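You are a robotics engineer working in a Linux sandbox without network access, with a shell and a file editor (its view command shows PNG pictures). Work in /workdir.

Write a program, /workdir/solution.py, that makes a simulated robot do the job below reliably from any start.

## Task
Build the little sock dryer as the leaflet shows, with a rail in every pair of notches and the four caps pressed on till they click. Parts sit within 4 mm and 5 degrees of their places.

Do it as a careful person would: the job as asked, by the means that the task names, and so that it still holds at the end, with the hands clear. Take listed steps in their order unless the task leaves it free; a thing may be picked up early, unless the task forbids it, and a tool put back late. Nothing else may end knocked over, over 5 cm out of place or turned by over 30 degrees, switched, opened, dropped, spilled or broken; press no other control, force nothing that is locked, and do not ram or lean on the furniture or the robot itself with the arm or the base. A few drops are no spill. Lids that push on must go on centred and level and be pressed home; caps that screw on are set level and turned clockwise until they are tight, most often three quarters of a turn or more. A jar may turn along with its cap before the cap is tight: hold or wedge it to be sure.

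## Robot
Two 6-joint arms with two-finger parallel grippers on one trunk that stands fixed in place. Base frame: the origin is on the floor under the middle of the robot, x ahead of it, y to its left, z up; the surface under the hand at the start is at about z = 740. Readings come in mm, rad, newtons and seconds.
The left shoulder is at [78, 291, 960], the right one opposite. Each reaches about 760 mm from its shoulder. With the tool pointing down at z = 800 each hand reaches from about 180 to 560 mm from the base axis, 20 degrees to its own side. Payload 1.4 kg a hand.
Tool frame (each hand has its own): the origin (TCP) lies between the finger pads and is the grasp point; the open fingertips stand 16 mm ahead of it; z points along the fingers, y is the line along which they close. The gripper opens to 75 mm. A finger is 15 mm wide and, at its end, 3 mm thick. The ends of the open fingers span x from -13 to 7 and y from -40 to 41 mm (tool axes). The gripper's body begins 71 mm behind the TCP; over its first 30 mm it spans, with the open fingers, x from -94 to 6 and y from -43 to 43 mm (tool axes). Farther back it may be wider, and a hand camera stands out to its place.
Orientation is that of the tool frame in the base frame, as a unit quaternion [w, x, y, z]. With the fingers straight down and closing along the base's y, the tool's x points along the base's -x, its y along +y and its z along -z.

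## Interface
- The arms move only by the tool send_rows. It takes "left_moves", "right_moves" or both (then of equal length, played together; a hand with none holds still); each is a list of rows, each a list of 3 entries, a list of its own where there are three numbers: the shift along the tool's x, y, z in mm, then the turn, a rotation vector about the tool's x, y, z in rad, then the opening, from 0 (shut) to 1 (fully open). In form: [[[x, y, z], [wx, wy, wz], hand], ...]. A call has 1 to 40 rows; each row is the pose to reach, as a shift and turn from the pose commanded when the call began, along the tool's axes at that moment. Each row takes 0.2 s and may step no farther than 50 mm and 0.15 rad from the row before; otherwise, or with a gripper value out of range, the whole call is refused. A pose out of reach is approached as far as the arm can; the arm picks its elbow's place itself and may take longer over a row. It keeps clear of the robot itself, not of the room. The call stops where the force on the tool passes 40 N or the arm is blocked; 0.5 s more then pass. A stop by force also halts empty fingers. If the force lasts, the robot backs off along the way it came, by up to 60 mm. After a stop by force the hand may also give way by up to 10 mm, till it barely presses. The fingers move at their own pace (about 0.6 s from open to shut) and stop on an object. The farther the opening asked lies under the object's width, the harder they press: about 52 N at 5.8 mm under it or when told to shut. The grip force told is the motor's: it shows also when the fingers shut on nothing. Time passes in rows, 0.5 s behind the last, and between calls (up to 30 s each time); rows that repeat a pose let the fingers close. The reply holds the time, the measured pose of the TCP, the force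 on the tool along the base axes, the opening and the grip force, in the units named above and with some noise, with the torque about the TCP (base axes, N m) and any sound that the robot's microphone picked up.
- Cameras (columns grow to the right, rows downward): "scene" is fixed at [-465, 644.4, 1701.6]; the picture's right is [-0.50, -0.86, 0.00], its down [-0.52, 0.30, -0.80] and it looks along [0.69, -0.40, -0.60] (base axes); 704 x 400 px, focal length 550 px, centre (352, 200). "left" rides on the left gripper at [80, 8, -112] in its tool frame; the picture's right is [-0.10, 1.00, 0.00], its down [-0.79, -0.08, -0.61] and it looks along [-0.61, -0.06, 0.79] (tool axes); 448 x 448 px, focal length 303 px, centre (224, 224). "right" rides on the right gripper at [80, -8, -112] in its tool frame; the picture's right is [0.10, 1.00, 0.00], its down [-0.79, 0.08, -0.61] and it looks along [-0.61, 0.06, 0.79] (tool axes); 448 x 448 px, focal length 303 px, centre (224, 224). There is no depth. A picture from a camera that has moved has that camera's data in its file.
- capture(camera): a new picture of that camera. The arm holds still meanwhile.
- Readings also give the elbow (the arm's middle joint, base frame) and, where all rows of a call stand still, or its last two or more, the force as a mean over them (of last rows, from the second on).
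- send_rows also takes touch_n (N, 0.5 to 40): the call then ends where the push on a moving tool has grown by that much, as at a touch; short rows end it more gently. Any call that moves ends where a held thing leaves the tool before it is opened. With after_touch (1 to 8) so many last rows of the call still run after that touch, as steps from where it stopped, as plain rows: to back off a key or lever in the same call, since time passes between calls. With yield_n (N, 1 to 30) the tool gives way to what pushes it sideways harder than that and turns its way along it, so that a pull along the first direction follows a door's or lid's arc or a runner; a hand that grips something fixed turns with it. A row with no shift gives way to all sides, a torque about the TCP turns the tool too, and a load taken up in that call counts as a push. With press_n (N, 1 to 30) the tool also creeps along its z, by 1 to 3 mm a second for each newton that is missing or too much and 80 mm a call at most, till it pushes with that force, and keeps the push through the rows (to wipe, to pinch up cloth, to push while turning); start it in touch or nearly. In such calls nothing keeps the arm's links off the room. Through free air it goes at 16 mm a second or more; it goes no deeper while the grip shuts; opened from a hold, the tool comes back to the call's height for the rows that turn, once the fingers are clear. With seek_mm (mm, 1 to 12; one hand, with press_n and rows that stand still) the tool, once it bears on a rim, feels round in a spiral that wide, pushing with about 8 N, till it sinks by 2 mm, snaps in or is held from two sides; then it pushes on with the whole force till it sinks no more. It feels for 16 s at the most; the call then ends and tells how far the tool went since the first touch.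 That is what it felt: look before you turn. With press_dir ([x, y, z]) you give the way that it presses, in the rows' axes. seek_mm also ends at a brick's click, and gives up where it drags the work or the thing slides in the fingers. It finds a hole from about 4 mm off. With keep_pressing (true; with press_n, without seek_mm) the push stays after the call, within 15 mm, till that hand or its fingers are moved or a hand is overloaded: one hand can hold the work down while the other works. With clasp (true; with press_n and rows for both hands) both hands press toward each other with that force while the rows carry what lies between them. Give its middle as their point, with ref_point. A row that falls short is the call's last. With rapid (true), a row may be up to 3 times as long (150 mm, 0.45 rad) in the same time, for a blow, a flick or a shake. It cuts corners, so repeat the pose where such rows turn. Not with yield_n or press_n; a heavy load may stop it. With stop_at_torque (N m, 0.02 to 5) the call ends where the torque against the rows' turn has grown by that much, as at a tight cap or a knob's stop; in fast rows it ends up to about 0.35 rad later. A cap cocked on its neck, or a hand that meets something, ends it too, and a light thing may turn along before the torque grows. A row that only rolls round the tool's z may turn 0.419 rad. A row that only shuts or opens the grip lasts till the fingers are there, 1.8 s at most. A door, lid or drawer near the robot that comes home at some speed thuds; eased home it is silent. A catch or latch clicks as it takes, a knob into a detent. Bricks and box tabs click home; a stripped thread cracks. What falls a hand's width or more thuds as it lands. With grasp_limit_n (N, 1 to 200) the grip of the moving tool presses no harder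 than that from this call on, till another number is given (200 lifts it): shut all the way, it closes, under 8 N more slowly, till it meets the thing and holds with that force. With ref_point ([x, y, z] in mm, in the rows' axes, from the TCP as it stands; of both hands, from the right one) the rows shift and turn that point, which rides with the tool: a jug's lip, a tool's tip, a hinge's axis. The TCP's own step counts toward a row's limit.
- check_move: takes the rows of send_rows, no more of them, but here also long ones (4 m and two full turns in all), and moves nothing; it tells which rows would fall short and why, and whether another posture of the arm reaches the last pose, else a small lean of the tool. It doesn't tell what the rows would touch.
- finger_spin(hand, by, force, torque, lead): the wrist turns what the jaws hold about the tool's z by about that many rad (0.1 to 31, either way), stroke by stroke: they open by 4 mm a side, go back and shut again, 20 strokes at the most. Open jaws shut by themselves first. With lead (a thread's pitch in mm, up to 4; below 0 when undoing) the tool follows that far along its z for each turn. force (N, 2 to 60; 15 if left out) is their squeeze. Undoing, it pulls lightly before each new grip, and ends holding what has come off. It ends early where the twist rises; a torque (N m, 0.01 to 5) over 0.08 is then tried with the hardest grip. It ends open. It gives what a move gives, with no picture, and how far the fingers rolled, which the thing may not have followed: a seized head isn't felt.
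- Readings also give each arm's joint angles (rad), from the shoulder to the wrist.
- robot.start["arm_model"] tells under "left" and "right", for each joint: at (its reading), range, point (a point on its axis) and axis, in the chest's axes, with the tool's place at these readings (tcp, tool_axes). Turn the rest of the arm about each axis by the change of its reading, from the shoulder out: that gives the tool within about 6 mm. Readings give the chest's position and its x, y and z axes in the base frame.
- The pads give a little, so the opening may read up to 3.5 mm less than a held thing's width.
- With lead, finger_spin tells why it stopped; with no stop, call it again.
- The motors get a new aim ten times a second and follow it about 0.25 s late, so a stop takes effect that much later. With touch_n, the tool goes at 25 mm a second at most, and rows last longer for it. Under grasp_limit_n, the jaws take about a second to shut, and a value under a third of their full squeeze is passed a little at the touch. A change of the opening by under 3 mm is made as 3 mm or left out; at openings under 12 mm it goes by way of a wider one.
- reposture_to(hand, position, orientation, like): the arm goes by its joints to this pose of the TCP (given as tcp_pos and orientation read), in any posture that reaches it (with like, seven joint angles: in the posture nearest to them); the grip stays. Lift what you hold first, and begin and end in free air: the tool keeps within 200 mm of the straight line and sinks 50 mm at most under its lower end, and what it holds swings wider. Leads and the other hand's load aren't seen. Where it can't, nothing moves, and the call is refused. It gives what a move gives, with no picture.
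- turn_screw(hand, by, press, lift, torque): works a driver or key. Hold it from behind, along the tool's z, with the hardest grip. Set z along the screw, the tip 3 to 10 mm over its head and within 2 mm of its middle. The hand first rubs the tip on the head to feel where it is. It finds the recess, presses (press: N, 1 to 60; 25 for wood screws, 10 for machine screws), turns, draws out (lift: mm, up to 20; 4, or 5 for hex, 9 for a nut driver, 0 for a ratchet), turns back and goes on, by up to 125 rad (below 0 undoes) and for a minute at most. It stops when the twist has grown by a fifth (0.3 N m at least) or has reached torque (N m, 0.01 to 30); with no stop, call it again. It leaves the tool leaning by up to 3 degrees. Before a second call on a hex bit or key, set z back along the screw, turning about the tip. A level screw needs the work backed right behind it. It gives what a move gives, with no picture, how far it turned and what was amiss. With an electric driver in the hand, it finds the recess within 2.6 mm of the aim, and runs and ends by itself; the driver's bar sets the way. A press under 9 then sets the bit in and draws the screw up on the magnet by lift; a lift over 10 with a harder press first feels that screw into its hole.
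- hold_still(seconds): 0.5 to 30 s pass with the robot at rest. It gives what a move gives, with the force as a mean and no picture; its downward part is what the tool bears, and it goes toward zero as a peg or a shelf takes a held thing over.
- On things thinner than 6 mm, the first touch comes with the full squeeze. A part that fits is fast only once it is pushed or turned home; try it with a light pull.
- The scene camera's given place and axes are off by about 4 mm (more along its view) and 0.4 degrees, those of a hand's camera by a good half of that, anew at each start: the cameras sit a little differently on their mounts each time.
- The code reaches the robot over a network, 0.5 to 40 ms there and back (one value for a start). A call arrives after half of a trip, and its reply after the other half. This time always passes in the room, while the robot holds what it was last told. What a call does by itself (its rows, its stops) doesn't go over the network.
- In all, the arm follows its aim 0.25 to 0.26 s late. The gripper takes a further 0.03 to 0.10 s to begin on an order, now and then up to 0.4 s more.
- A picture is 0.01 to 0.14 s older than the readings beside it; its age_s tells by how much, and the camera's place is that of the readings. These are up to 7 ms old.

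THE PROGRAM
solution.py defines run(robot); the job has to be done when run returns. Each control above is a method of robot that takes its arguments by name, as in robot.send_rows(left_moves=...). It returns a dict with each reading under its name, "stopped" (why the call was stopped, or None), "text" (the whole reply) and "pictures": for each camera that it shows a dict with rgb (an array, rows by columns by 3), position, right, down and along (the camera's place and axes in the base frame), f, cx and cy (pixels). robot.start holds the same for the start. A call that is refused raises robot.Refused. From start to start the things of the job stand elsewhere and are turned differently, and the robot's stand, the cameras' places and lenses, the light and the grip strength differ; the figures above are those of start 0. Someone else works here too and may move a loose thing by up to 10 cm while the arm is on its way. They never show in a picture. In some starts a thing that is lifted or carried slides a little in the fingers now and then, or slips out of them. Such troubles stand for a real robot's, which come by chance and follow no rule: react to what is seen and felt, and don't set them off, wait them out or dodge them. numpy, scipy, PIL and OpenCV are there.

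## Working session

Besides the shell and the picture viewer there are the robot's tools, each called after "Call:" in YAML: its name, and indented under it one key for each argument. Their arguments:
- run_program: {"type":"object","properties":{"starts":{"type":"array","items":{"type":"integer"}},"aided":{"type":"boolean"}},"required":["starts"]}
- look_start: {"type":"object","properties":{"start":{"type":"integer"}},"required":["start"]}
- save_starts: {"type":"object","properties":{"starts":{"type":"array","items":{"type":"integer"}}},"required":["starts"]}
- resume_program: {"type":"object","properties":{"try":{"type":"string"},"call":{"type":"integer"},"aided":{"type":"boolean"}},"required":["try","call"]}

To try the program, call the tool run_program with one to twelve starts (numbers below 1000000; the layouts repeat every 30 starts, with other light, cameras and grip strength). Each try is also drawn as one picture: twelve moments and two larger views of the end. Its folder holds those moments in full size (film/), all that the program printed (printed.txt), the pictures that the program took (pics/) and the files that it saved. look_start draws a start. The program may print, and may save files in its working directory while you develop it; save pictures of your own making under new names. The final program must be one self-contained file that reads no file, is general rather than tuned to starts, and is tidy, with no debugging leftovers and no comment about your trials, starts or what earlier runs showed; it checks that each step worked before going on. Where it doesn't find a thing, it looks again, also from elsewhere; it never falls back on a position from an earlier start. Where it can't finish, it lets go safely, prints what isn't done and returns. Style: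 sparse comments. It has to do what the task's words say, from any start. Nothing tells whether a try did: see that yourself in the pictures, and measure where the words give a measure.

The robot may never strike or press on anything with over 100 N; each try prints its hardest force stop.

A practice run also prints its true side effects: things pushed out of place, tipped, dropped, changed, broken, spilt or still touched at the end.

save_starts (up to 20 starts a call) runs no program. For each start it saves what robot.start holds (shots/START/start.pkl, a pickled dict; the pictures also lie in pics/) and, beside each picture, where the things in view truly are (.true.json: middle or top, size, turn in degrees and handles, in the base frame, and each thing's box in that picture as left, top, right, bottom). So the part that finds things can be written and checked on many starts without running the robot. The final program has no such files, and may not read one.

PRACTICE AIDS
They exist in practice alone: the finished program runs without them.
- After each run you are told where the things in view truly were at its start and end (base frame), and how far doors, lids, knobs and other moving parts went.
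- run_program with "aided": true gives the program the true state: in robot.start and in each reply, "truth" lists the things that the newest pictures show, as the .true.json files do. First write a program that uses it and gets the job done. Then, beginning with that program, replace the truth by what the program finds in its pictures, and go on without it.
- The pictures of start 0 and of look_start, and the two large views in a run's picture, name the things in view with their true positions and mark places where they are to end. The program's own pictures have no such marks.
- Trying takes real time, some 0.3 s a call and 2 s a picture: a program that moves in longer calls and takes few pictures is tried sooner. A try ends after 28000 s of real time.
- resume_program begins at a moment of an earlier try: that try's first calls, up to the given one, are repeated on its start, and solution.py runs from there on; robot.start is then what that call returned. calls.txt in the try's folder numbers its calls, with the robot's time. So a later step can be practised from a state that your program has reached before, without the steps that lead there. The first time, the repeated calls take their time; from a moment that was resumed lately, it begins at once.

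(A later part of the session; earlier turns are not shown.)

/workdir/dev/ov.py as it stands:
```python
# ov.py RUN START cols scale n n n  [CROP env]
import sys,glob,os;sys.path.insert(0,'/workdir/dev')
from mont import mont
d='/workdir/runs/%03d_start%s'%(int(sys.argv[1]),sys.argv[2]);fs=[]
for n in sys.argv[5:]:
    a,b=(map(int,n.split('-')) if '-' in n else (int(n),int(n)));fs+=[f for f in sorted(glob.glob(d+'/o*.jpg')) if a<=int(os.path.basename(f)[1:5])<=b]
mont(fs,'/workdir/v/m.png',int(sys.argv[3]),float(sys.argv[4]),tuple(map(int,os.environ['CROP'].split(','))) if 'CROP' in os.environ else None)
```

View /workdir/v/m.png

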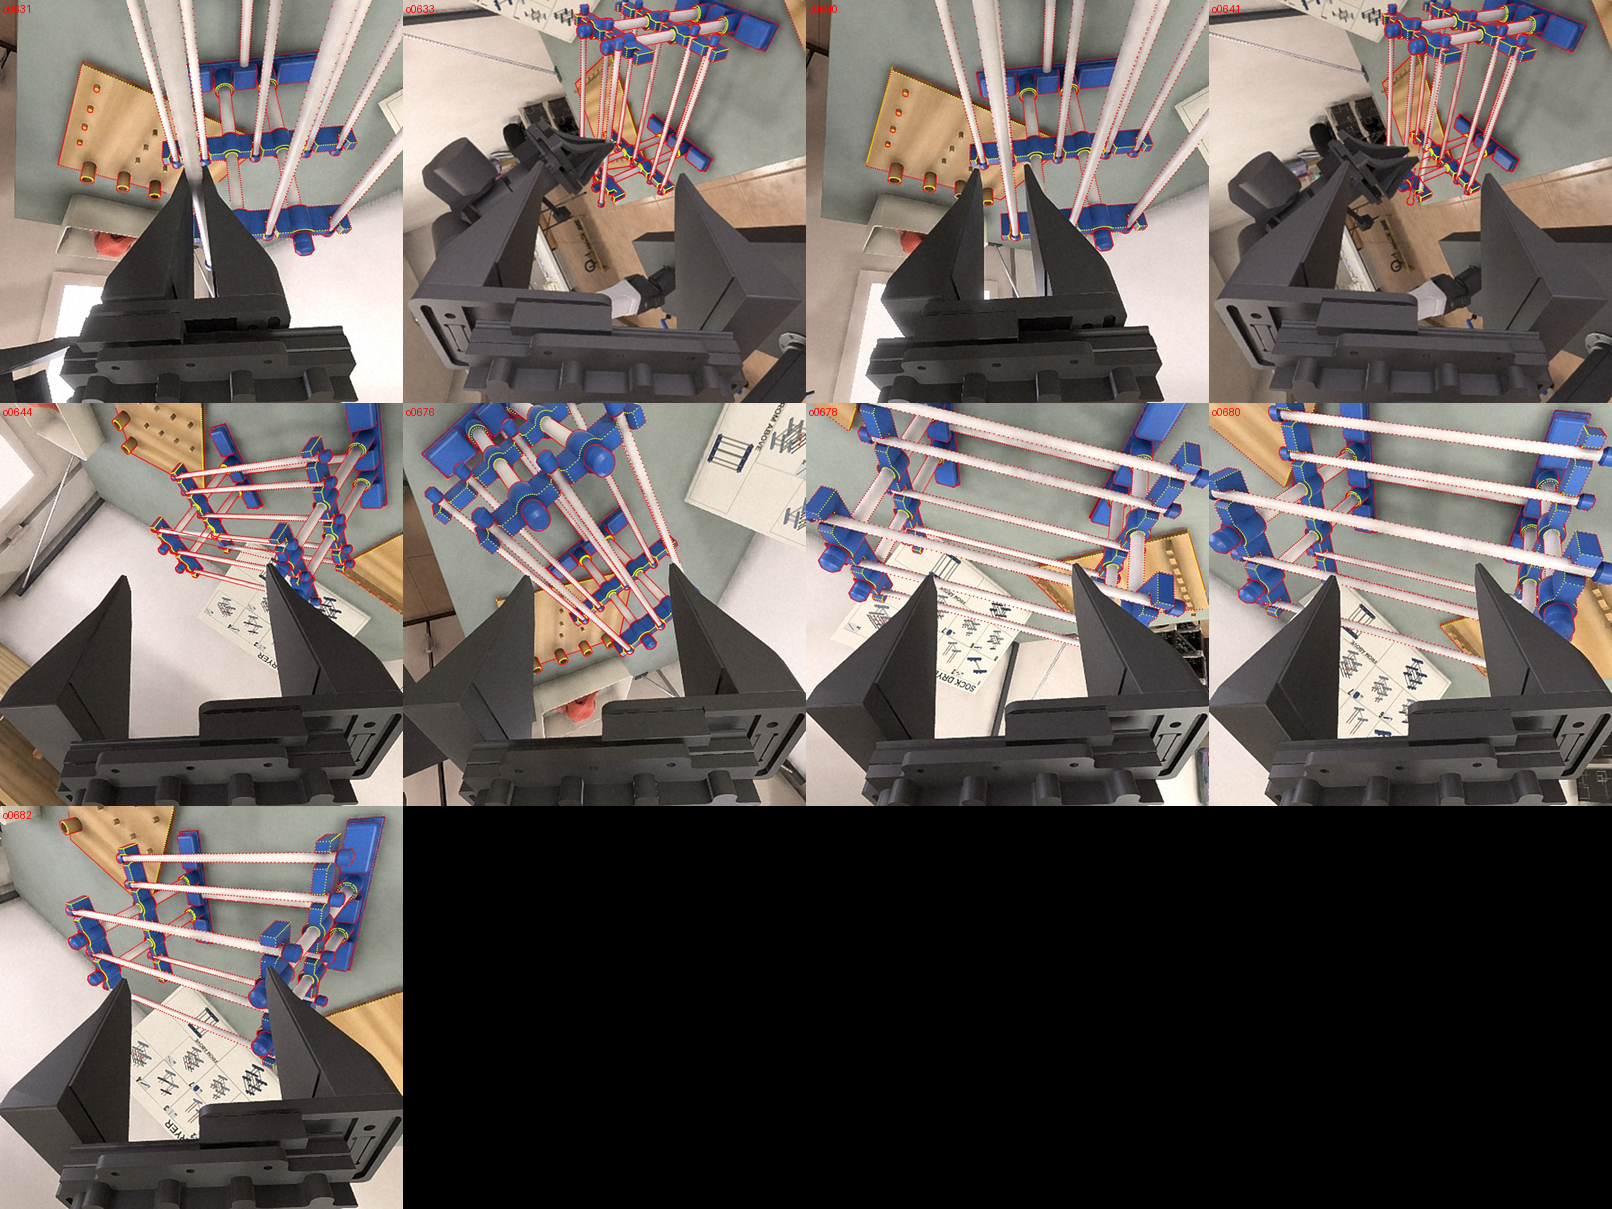

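```bash
cd /workdir; python3 dev/ov.py 017 17 4 0.45 726-749 763-767; X="travel|watch" W=900 dev/lg 017 17 720 768 | sed -E 's/ (ba|bo|tr|up|wi|na|ca)[0-9]:[0-9./]+//g; s/ ra[0-4]:[0-9./]+//g' | cut -c1-120
```

```text
[722] see l ra6:0.95/212 ra7:0.97/168
[722] doubt 2.14 misfit [-0.7 0.3 26.2 -0.2 -0.4 -0. ]
[724] see r ra5:0.74/116 ra6:0.89/116 ra7:0.92/154
[724] doubt 0.59 misfit [ 0.3 0.3 26.1 -0.2 -0.5 -0. ]
[727] settle 0.71 [-0.2 0.2 19.1 -0.2 0.3 -0. ]
[728] push to 7.1 F 0 [ 0.1 0.2 7.9 -0.1 0.1 -0. ] f [ 0.3 -0.4 0.9]
[729] push to 4.3 F 0 [ 0.1 -0.2 4.7 -0.1 0.1 -0. ] f [ 1.5 -0.4 1.9]
[730] push to -1.5 F 0 [ 0.2 0.2 1.1 -0.1 0. -0. ] f [ 2.3 -1.5 4.5]
[731] push to -1.5 F 0 [-0.1 0.1 1. -0.1 0.1 -0. ] f [ 2. -1.2 4.8]
[732] push to -1.5 F 2 [-0.1 -0.1 0.5 -0. 0.1 -0. ] f [ 0.8 -0.3 6.4]
[736] see l ra6:0.96/204 ra7:0.80/263
[736] examine 2.78 [-0.6 -1.2 9.5 -0.6 -3.7 0. ] [ 1.1 18. ]
[737] see r ra5:0.73/117 ra6:0.95/88 ra7:0.55/155
[737] examine 0.65 [-0.4 -1.3 11.2 -0.6 -4.4 0. ] [ 1.3 21.1]
[737] TROUBLE the rail is not home
[737] MOVE right ra7 cost 3.5 w 8 tilt 45>46 at [-1.2 4.5 4.5] to [412.5 169.3 980.3]
[741] see r ra5:0.83/137 ra6:0.87/264 ra7:0.05/346
[741] TROUBLE the rail is not where it was
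[745] see l ra6:0.95/420
[747] see l ra6:0.86/181
[749] see l ra6:0.86/343
[749] guess rail 0.59/498 [414.9 170.6 988.9] [ 0.1 -0. 1. ] yaw 150
[749] guess rail 0.95/871 [411.8 169.4 980.7] [-0. 0. 1.] yaw 151
[749] see l ra6:0.95/420 ra7:0.96/403
[749] see l ra6:0.86/183 ra7:0.99/312
[749] see l ra6:0.86/343 ra7:0.90/200
[749] MOVE left ra7 cost 6.3 w 8 tilt 24>24 at [-35.3 0. 4.5] to [412.2 169.1 980.3]
[752] see l ra6:0.85/202 ra7:0.98/269
[754] take at [ 1.3 -0.2 -1.1 -0.1 -0. -0.2]
[755] gap 6.7 8
[759] see l ra6:0.83/204 ra7:0.77/245
[759] examine 2.96 [-0.4 -0.7 7.8 -0.3 -2.9 0. ] [ 1.1 14.5]
[760] see r
[760] examine 2.96 [-0.4 -0.7 7.8 -0.3 -2.9 0. ] [ 1.1 14.5]
[761] see l ra6:0.94/204 ra7:0.79/253
[761] examine 2.72 [-0.7 -0.9 10.9 -0.4 -4.1 0. ] [ 1.6 20.2]
[764] see r ra5:0.99/121 ra6:0.71/222 ra7:0.14/279
[764] examine 2.72 [-0.7 -0.9 10.9 -0.4 -4.1 0. ] [ 1.6 20.2]
[765] see l ra6:0.81/204 ra7:0.85/254
[765] examine 2.63 [-0.8 -0.9 10.9 -0.5 -4.1 0. ] [ 1.7 20.1]
[767] see r ra5:0.89/87 ra6:0.81/145 ra7:0.53/202
[767] examine 0.74 [-1.2 -0.6 7.4 -0.3 -2.9 0. ] [ 0.8 14. ]
[767] TROUBLE the rail is not home
[767] MOVE left ra7 cost 7.9 w 8 tilt 21>28 at [-75.3 1.2 4.3] to [412.3 169.3 980.3]
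```

View /workdir/v/m.png

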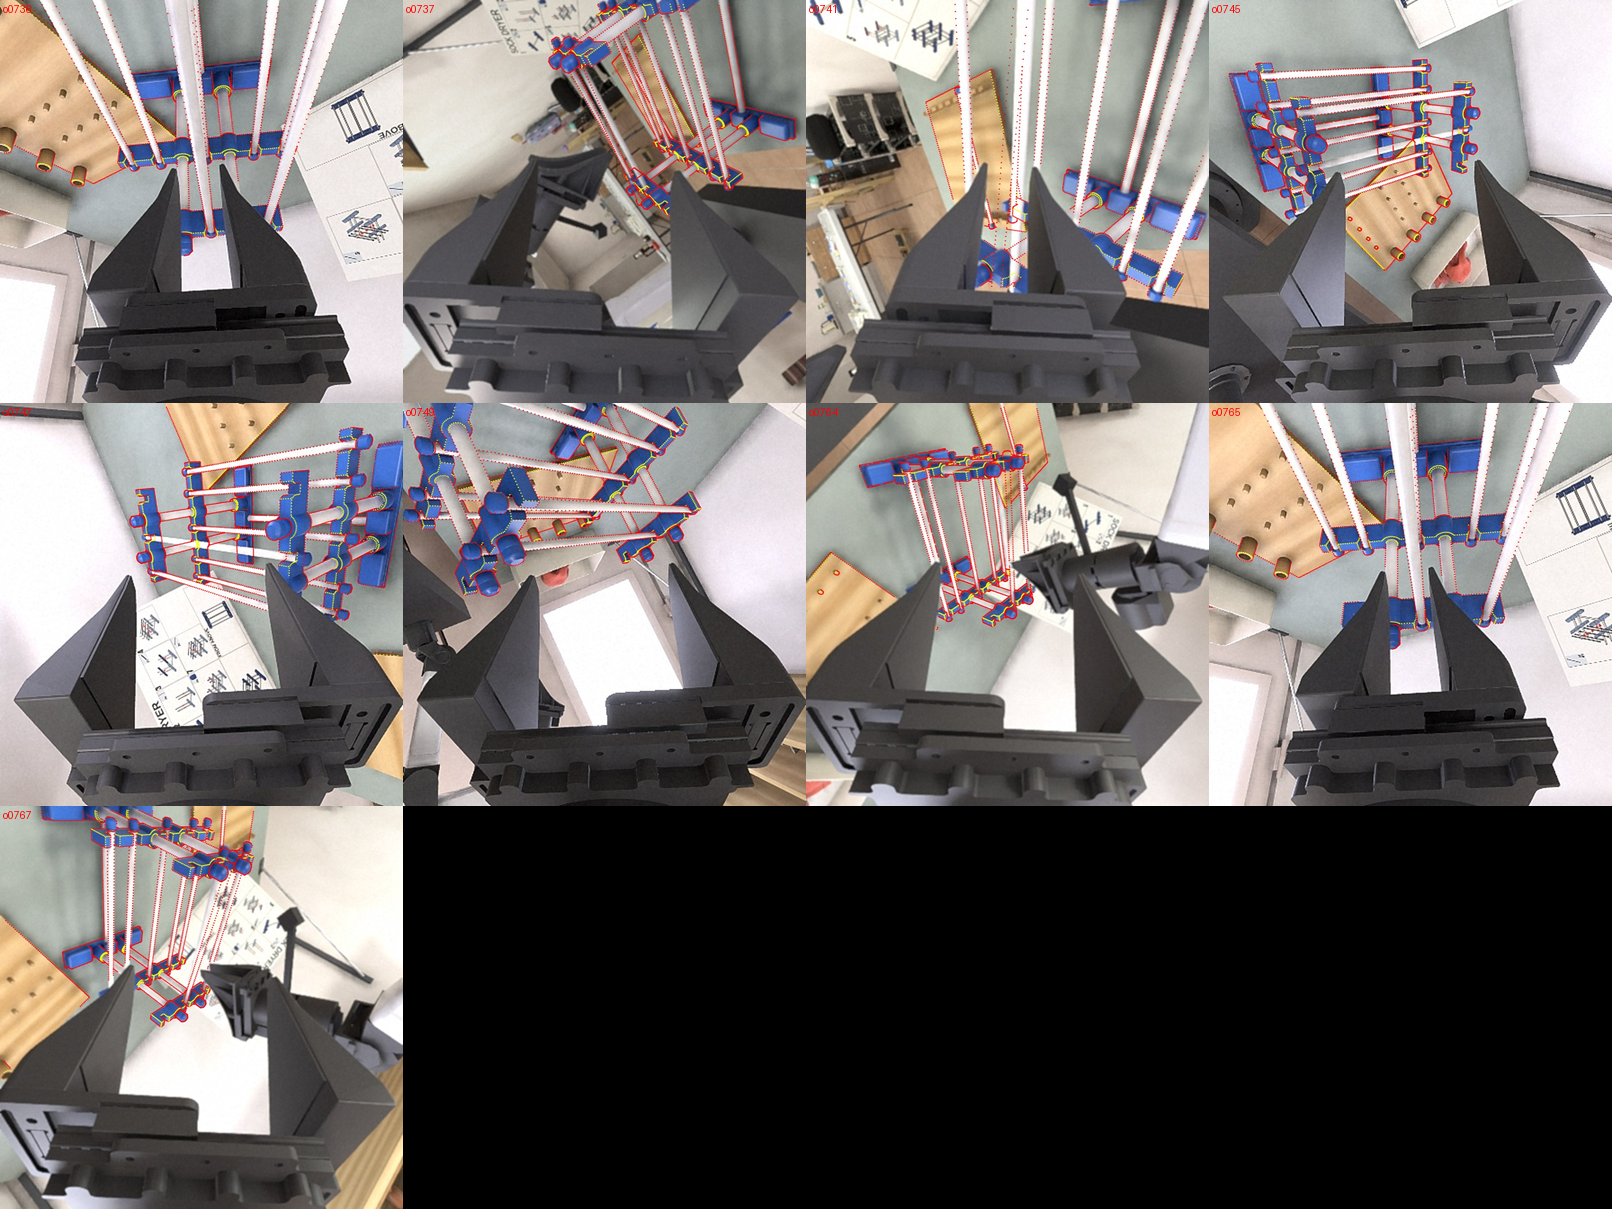

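```bash
cd /workdir; X="travel|watch|guess|stock|edge" W=130 dev/lg 017 9 20 33; X="travel|watch|guess|stock|edge" W=130 dev/lg 017 25 24 33; echo 10; X="travel|watch|guess|stock|edge" W=130 dev/lg 017 10 24 36;  echo 28; X="travel|watch|guess" W=150 dev/lg 017 28 415 430;  echo 5; X="travel|watch|guess" W=150 dev/lg 017 5 446 459; echo 10;  X="travel|watch" W=150 dev/lg 017 10 463 475
```

```text
[24] anchor [69.8 88.8 76.5 87.3 33.3 25.9 49.1 60.7]
[24] see l ba0:0.82/975
[24] see l ba0:0.83/1136
[24] see l ba0:0.82/986
[24] see l ba0:0.83/806
[24] see r ba0:0.91/540
[24] see r ba0:0.94/366
[24] holder tray 1.8252652 [450.5 504.5 740. ] -17.29
[24] holder board 2.8838744 [ 442.3 -274. 740. ] -1.0
[24] see l ba0:0.94/366 tr0:0.55/227 ra0:0.99/330 ra1:0.99/348 ra2:0.99/365 ra3:0.99/384 ra4:0.98/408 ra5:0.98/431 ra6:0.98/433 ra
[24] see l ba0:0.94/366 bo0:0.99/70 tr0:0.39/384 ra0:0.98/407 ra1:0.98/404 ra2:0.98/396 ra3:0.97/347 ra4:0.97/323 ra5:0.98/326 ra6
[24] see l ba0:0.94/366 bo0:0.50/471 tr0:0.70/164 wi0:0.88/181 wi1:0.00/238 na0:0.89/43 na1:0.87/79 ra0:0.91/51
[24] see l ba0:0.94/366 bo0:0.63/592 tr0:0.74/97 up0:0.75/80 up1:0.59/88 up2:0.71/44 wi0:0.92/317 wi1:0.00/335 na0:0.91/171 na1:0.
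[24] see r ba0:0.94/366 bo0:0.83/450 up0:0.99/302 up1:0.99/263 up2:0.91/80 wi0:0.97/400 wi1:0.00/217 na0:0.94/277 na1:0.95/314
[24] see r ba0:0.94/366 bo0:0.87/732 up0:0.97/226 up1:0.98/122 up2:0.98/84 up3:0.97/52 wi0:0.96/378 wi1:0.00/394 na0:0.97/148 na1:
[24] see r ba0:0.94/366 bo0:0.90/701 tr0:0.60/52 up0:0.90/227 up1:0.91/51 wi0:0.94/317 wi1:0.00/317 na0:0.93/167 na1:0.95/237 ra0:
[24] see r ba0:0.94/366 bo0:0.83/667 tr0:0.66/118 up0:0.91/314 up1:0.85/179 up2:0.67/112 up3:0.90/66 wi0:0.95/355 wi1:0.00/338 na0
[27] see l ba0:0.20/706
[27] TROUBLE the base was moved
[30] see l ba0:0.23/1203 bo0:0.00/74 tr0:0.00/172 wi1:0.87/126 ra0:0.01/269 ra1:0.04/250 ra2:0.41/232 ra3:0.59/209
[33] see l ba0:0.21/1356 bo0:0.62/223 tr0:0.10/82 wi0:0.08/105 wi1:0.88/168
[33] find again base 1.6387783 [(np.float64(0.6616942453935543), np.float64(1414.6546545061778)), (np.float64(0.6604677939135309),
[33] see l ba0:0.88/1050 bo0:0.78/139 tr0:0.79/163 wi1:0.89/183 ra0:0.89/251 ra1:0.71/233 ra2:0.76/216
[33] see l ba0:0.85/1081 bo0:0.63/205 tr0:0.96/55 wi0:0.93/154 wi1:0.88/168
[24] anchor [51.6 67. 84.7 96.2 36.7 46. 73.6 86.1]
[24] see l ba0:0.94/927
[24] see r ba0:0.88/802
[24] see l ba0:0.92/787
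[24] see r ba0:0.86/601
[24] see l ba0:0.92/668
[24] see l ba0:0.92/600
[24] see r ba0:0.86/461
[24] holder tray 2.8125558 [487.2 401.4 740. ] -8.72
[24] holder board 3.113576 [ 445.6 -367.4 740. ] 0.24
[24] see l ba0:0.86/461 tr0:0.81/498 ra0:1.00/358 ra1:0.99/367 ra2:1.00/371 ra3:0.99/366 ra4:1.00/363 ra5:0.99/360 ra6:0.99/359 ra
[24] see l ba0:0.86/461 tr0:0.77/501 ra0:0.99/314 ra1:0.98/312 ra2:0.98/312 ra3:0.99/312 ra4:0.99/313 ra5:0.99/263 ra6:0.98/225 ra
[24] see l ba0:0.86/461 bo0:0.89/332 tr0:0.86/286 wi0:0.99/55 wi1:0.95/118 ra0:1.00/372 ra1:1.00/388 ra2:1.00/407 ra3:1.00/186
[24] see l ba0:0.86/461 bo0:0.92/479 tr0:0.90/191 up0:0.82/30 up1:0.82/69 wi0:0.91/178 wi1:0.98/246 na0:0.90/121 na1:0.04/143 ra0:
[24] see r ba0:0.86/461 bo0:0.89/471 up0:0.89/298 up1:0.83/259 up2:0.86/126 up3:0.95/78 wi0:0.97/400 wi1:0.94/411 na0:0.94/281 na1
[24] see r ba0:0.86/461 bo0:0.83/678 up0:0.88/314 up1:0.83/233 up2:0.78/125 up3:0.98/52 wi0:0.95/344 wi1:0.91/239 na0:0.94/268 na1
[24] see r ba0:0.86/461 bo0:0.90/666 tr0:0.72/135 up0:0.98/49 wi0:0.91/228 wi1:0.87/226 na0:0.91/286 na1:0.00/282 ra0:0.91/73 ra1:
[24] see r ba0:0.86/461 bo0:0.96/433 tr0:0.23/235 wi0:0.94/401 wi1:0.88/375 na0:0.91/291 na1:0.00/303 ra0:1.00/207 ra1:0.97/208 ra
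[27] see l ba0:0.20/681 bo0:0.70/60
[27] TROUBLE the base was moved
[30] see l ba0:0.31/1264 bo0:0.93/405 tr0:1.00/56 wi0:0.96/175 wi1:0.99/281 na0:0.95/187 ca1:1.00/30 ca3:1.00/34
[32] see l ba0:0.25/1266 bo0:0.94/241 tr0:0.78/201 up2:0.91/37 wi0:0.93/243 wi1:0.98/263 na0:0.99/151 ra0:0.99/315 ra1:0.99/305 ra
[32] find again base 1.8061018 [(np.float64(0.9041262978301697), np.float64(2118.696568641979)), (np.float64(0.9041267601951913), 
[32] see l ba0:0.94/1224 bo0:0.93/406 tr0:1.00/56 wi0:0.96/175 wi1:0.98/281 na0:0.95/187 ca1:1.00/30 ca3:0.99/34
[32] see l ba0:0.85/1135 bo0:0.94/241 tr0:0.77/201 up2:0.91/38 wi0:0.93/240 wi1:0.98/263 na0:0.99/151 ra0:0.99/316 ra1:0.99/305 ra
10
[24] anchor [46.3 44.9 61.3 62. 41.7 41.4 52.8 47.7]
[24] see l ba0:0.96/722
[24] see l ba0:0.97/625
[24] see r ba0:0.96/565
[24] see r ba0:0.96/690
[24] see l ba0:0.98/507
[24] see l ba0:0.95/468
[24] see r ba0:0.97/506
[24] see r ba0:0.96/361
[24] holder tray 2.8602705 [538.7 334.4 740. ] -156.87
[24] holder board 2.2174373 [ 524.3 -381.2 740. ] -2.02
[24] see l ba0:0.96/361 tr0:0.67/536 ra0:0.99/347 ra1:0.98/341 ra2:0.99/335 ra3:0.99/332 ra4:0.99/330 ra5:0.99/328 ra6:0.99/326 ra
[24] see l ba0:0.96/361 tr0:0.73/426 ra0:1.00/203 ra1:0.98/285 ra2:0.99/281 ra3:0.98/279 ra4:0.98/277 ra5:0.98/275 ra6:0.99/274 ra
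[24] see l ba0:0.96/361 bo0:0.75/211 tr0:0.65/333 wi0:0.90/134 wi1:0.95/230 na0:0.93/46 na1:0.00/74 ra0:1.00/50 ra1:1.00/109 ra2:0
[24] see l ba0:0.96/361 bo0:0.86/444 tr0:0.88/264 up0:0.83/59 wi0:0.94/185 wi1:0.94/249 na0:0.88/56 na1:0.00/75 ra2:1.00/43 ra3:1.
[24] see r ba0:0.96/361 bo0:0.82/640 up0:0.92/258 up1:0.90/111 up2:0.83/84 up3:0.95/57 wi0:0.97/224 wi1:0.95/292 na0:0.94/220 na1:
[24] see r ba0:0.96/361 bo0:0.81/514 up0:0.97/220 up1:0.99/76 up2:0.97/49 wi0:0.95/289 wi1:0.83/98 na0:0.95/211 na1:0.00/211
[24] see r ba0:0.96/361 bo0:0.90/546 tr0:0.78/30 up0:0.96/49 wi1:0.92/106 na0:0.95/248 na1:0.00/103
[24] see r ba0:0.96/361 bo0:0.79/660 tr0:0.90/176 up0:0.99/71 up1:0.95/51 up2:0.98/32 wi0:0.94/315 wi1:0.90/198 na0:0.92/254 na1:0
[27] see r ba0:0.93/1554 bo0:0.91/172 wi0:0.96/167 wi1:0.91/268
[32] take at [ 0.9 0.5 1.7 -0. -0.1 0.3]
[33] gap 25.7 24.7
[35] TROUBLE the base was not gripped
28
[415] see l ba0:0.84/1086 bo0:0.90/475 up0:0.71/271 up1:0.83/263 up2:0.98/66 up3:0.98/32 wi0:0.94/419 wi1:0.86/327 na0:0.97/82 na1:0.96/135 ra0:0.84/4
[417] see l ba0:0.91/731 bo0:0.89/410 up0:0.78/81 up1:0.90/117 up2:0.90/236 up3:0.96/73 wi0:0.92/337 wi1:0.83/286 na0:0.90/144 na1:0.69/163 ra0:0.79/4
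[417] NOTE audit [4, 4, 4, 4, 4] [1.3 0.9 1.2 0.9 1.3]
[417] CHECKPOINT narrow clock 906 real 1437 cpu 184
[417] MOVE left na0 cost 12.1 w 10 tilt 39>39 at [69.2 -9.5 29.8] to [501.9 75.3 963.1]
[420] see l bo0:0.76/687 na0:0.99/363 na1:0.97/558 ca2:0.98/142
[426] take at [-2.6 -2.5 -8.3 0.3 0. -0.2]
[427] gap 0.0 9.6
[429] TROUBLE the narrow was not gripped
5
[449] see l ba0:0.83/305 bo0:0.76/617 up1:0.87/65 wi0:0.97/211 na0:0.88/330 na1:0.96/587 ra0:0.76/36 ra7:0.71/50
[455] take at [ 0.7 -0.7 1.2 0.3 0.2 0.3]
[456] gap 0.0 9.6
[458] TROUBLE the narrow was not gripped
10
[463] see l ba0:0.82/188 bo0:0.74/461 up0:0.93/207 up1:0.82/170 wi1:0.85/340 na0:0.85/411 na1:0.97/42 ra0:0.94/291 ra1:0.57/361 ra4:0.80/351 ra7:0.88/
[463] examine 0.45 [-0.3 0.3 -0.3 0.3 0. 0.2] [-0.3 -0.4]
[463] CHECKPOINT narrow clock 1018 real 1559 cpu 199
[463] MOVE right na1 cost 12.0 w 10 tilt 40>39 at [69.2 -9.5 29.8] to [355.1 7.7 962.9]
[466] see r bo0:0.34/204 na1:0.02/567
[466] TROUBLE the narrow is not where it was
[469] see r ba0:0.98/44 bo0:0.89/521
[471] see r bo0:0.99/352
[473] see r ba0:0.96/51 bo0:0.72/662
[473] guess narrow 0.01/18 [ 685.1 -311.5 765.9] [0. 0. 1.] yaw -92
[473] guess narrow 0.18/168 [ 668.2 -310.9 754.9] [-0.1 -0.3 0.9] yaw -86
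[473] guess narrow 0.20/190 [ 667.7 -267.9 756.8] [-0. 0.1 1. ] yaw -91
[473] guess narrow 0.23/250 [ 665. -266.5 756.2] [-0.1 1. 0. ] yaw -87
[473] guess narrow 0.27/239 [ 659.9 -264.5 758.3] [-0. -0. -1.] yaw 88
[473] guess narrow 0.02/37 [ 686. -315. 765.5] [0. 0.1 1. ] yaw -93
[473] guess narrow 0.47/692 [ 656.9 -316. 763.8] [0. 0. 1.] yaw -91
[473] guess narrow 0.88/1239 [ 657.9 -256.1 763.7] [0. 0. 1.] yaw -91
[473] guess narrow 0.26/358 [ 662.5 -256.9 761. ] [-0. 1. 0.] yaw 88
[473] guess narrow 0.75/976 [ 658. -256. 763.5] [ 0. -0. -1.] yaw -91
[473] see r ba0:1.00/44 bo0:0.92/510 na1:0.80/471
[473] see r bo0:0.99/353 na1:0.85/469
[473] see r ba0:0.96/51 bo0:0.90/530 na1:0.99/463
[473] MOVE right na1 cost 16.5 w 10 tilt 33>32 at [69.2 -8.6 30.8] to [355.1 7.7 962.9]
```

```bash
cd /workdir; python3 dev/ov.py 017 5 3 0.55 449-470; X="travel|watch|see" W=150 dev/lg 017 5 446 480 | grep -v "0\.[0-6][0-9]/"
```

```text
[455] take at [ 0.7 -0.7 1.2 0.3 0.2 0.3]
[456] gap 0.0 9.6
[458] TROUBLE the narrow was not gripped
[466] guess narrow 0.95/1180 [ 458. -231.9 764. ] [-0. -0. 1.] yaw 68
[466] guess narrow 0.94/1176 [ 458.1 -231.7 763.8] [0. 0. 1.] yaw -112
[466] guess narrow 0.87/995 [ 458. -231.8 763.9] [-0. 0. -1.] yaw 68
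[466] MOVE left na1 cost 19.7 w 10 tilt 52>52 at [69.2 11. 30.4] to [619.4 6.7 963. ]
[477] take at [ 0.6 -0.2 0.3 0.5 -1.3 0.7]
[478] gap 8.4 9.6
```

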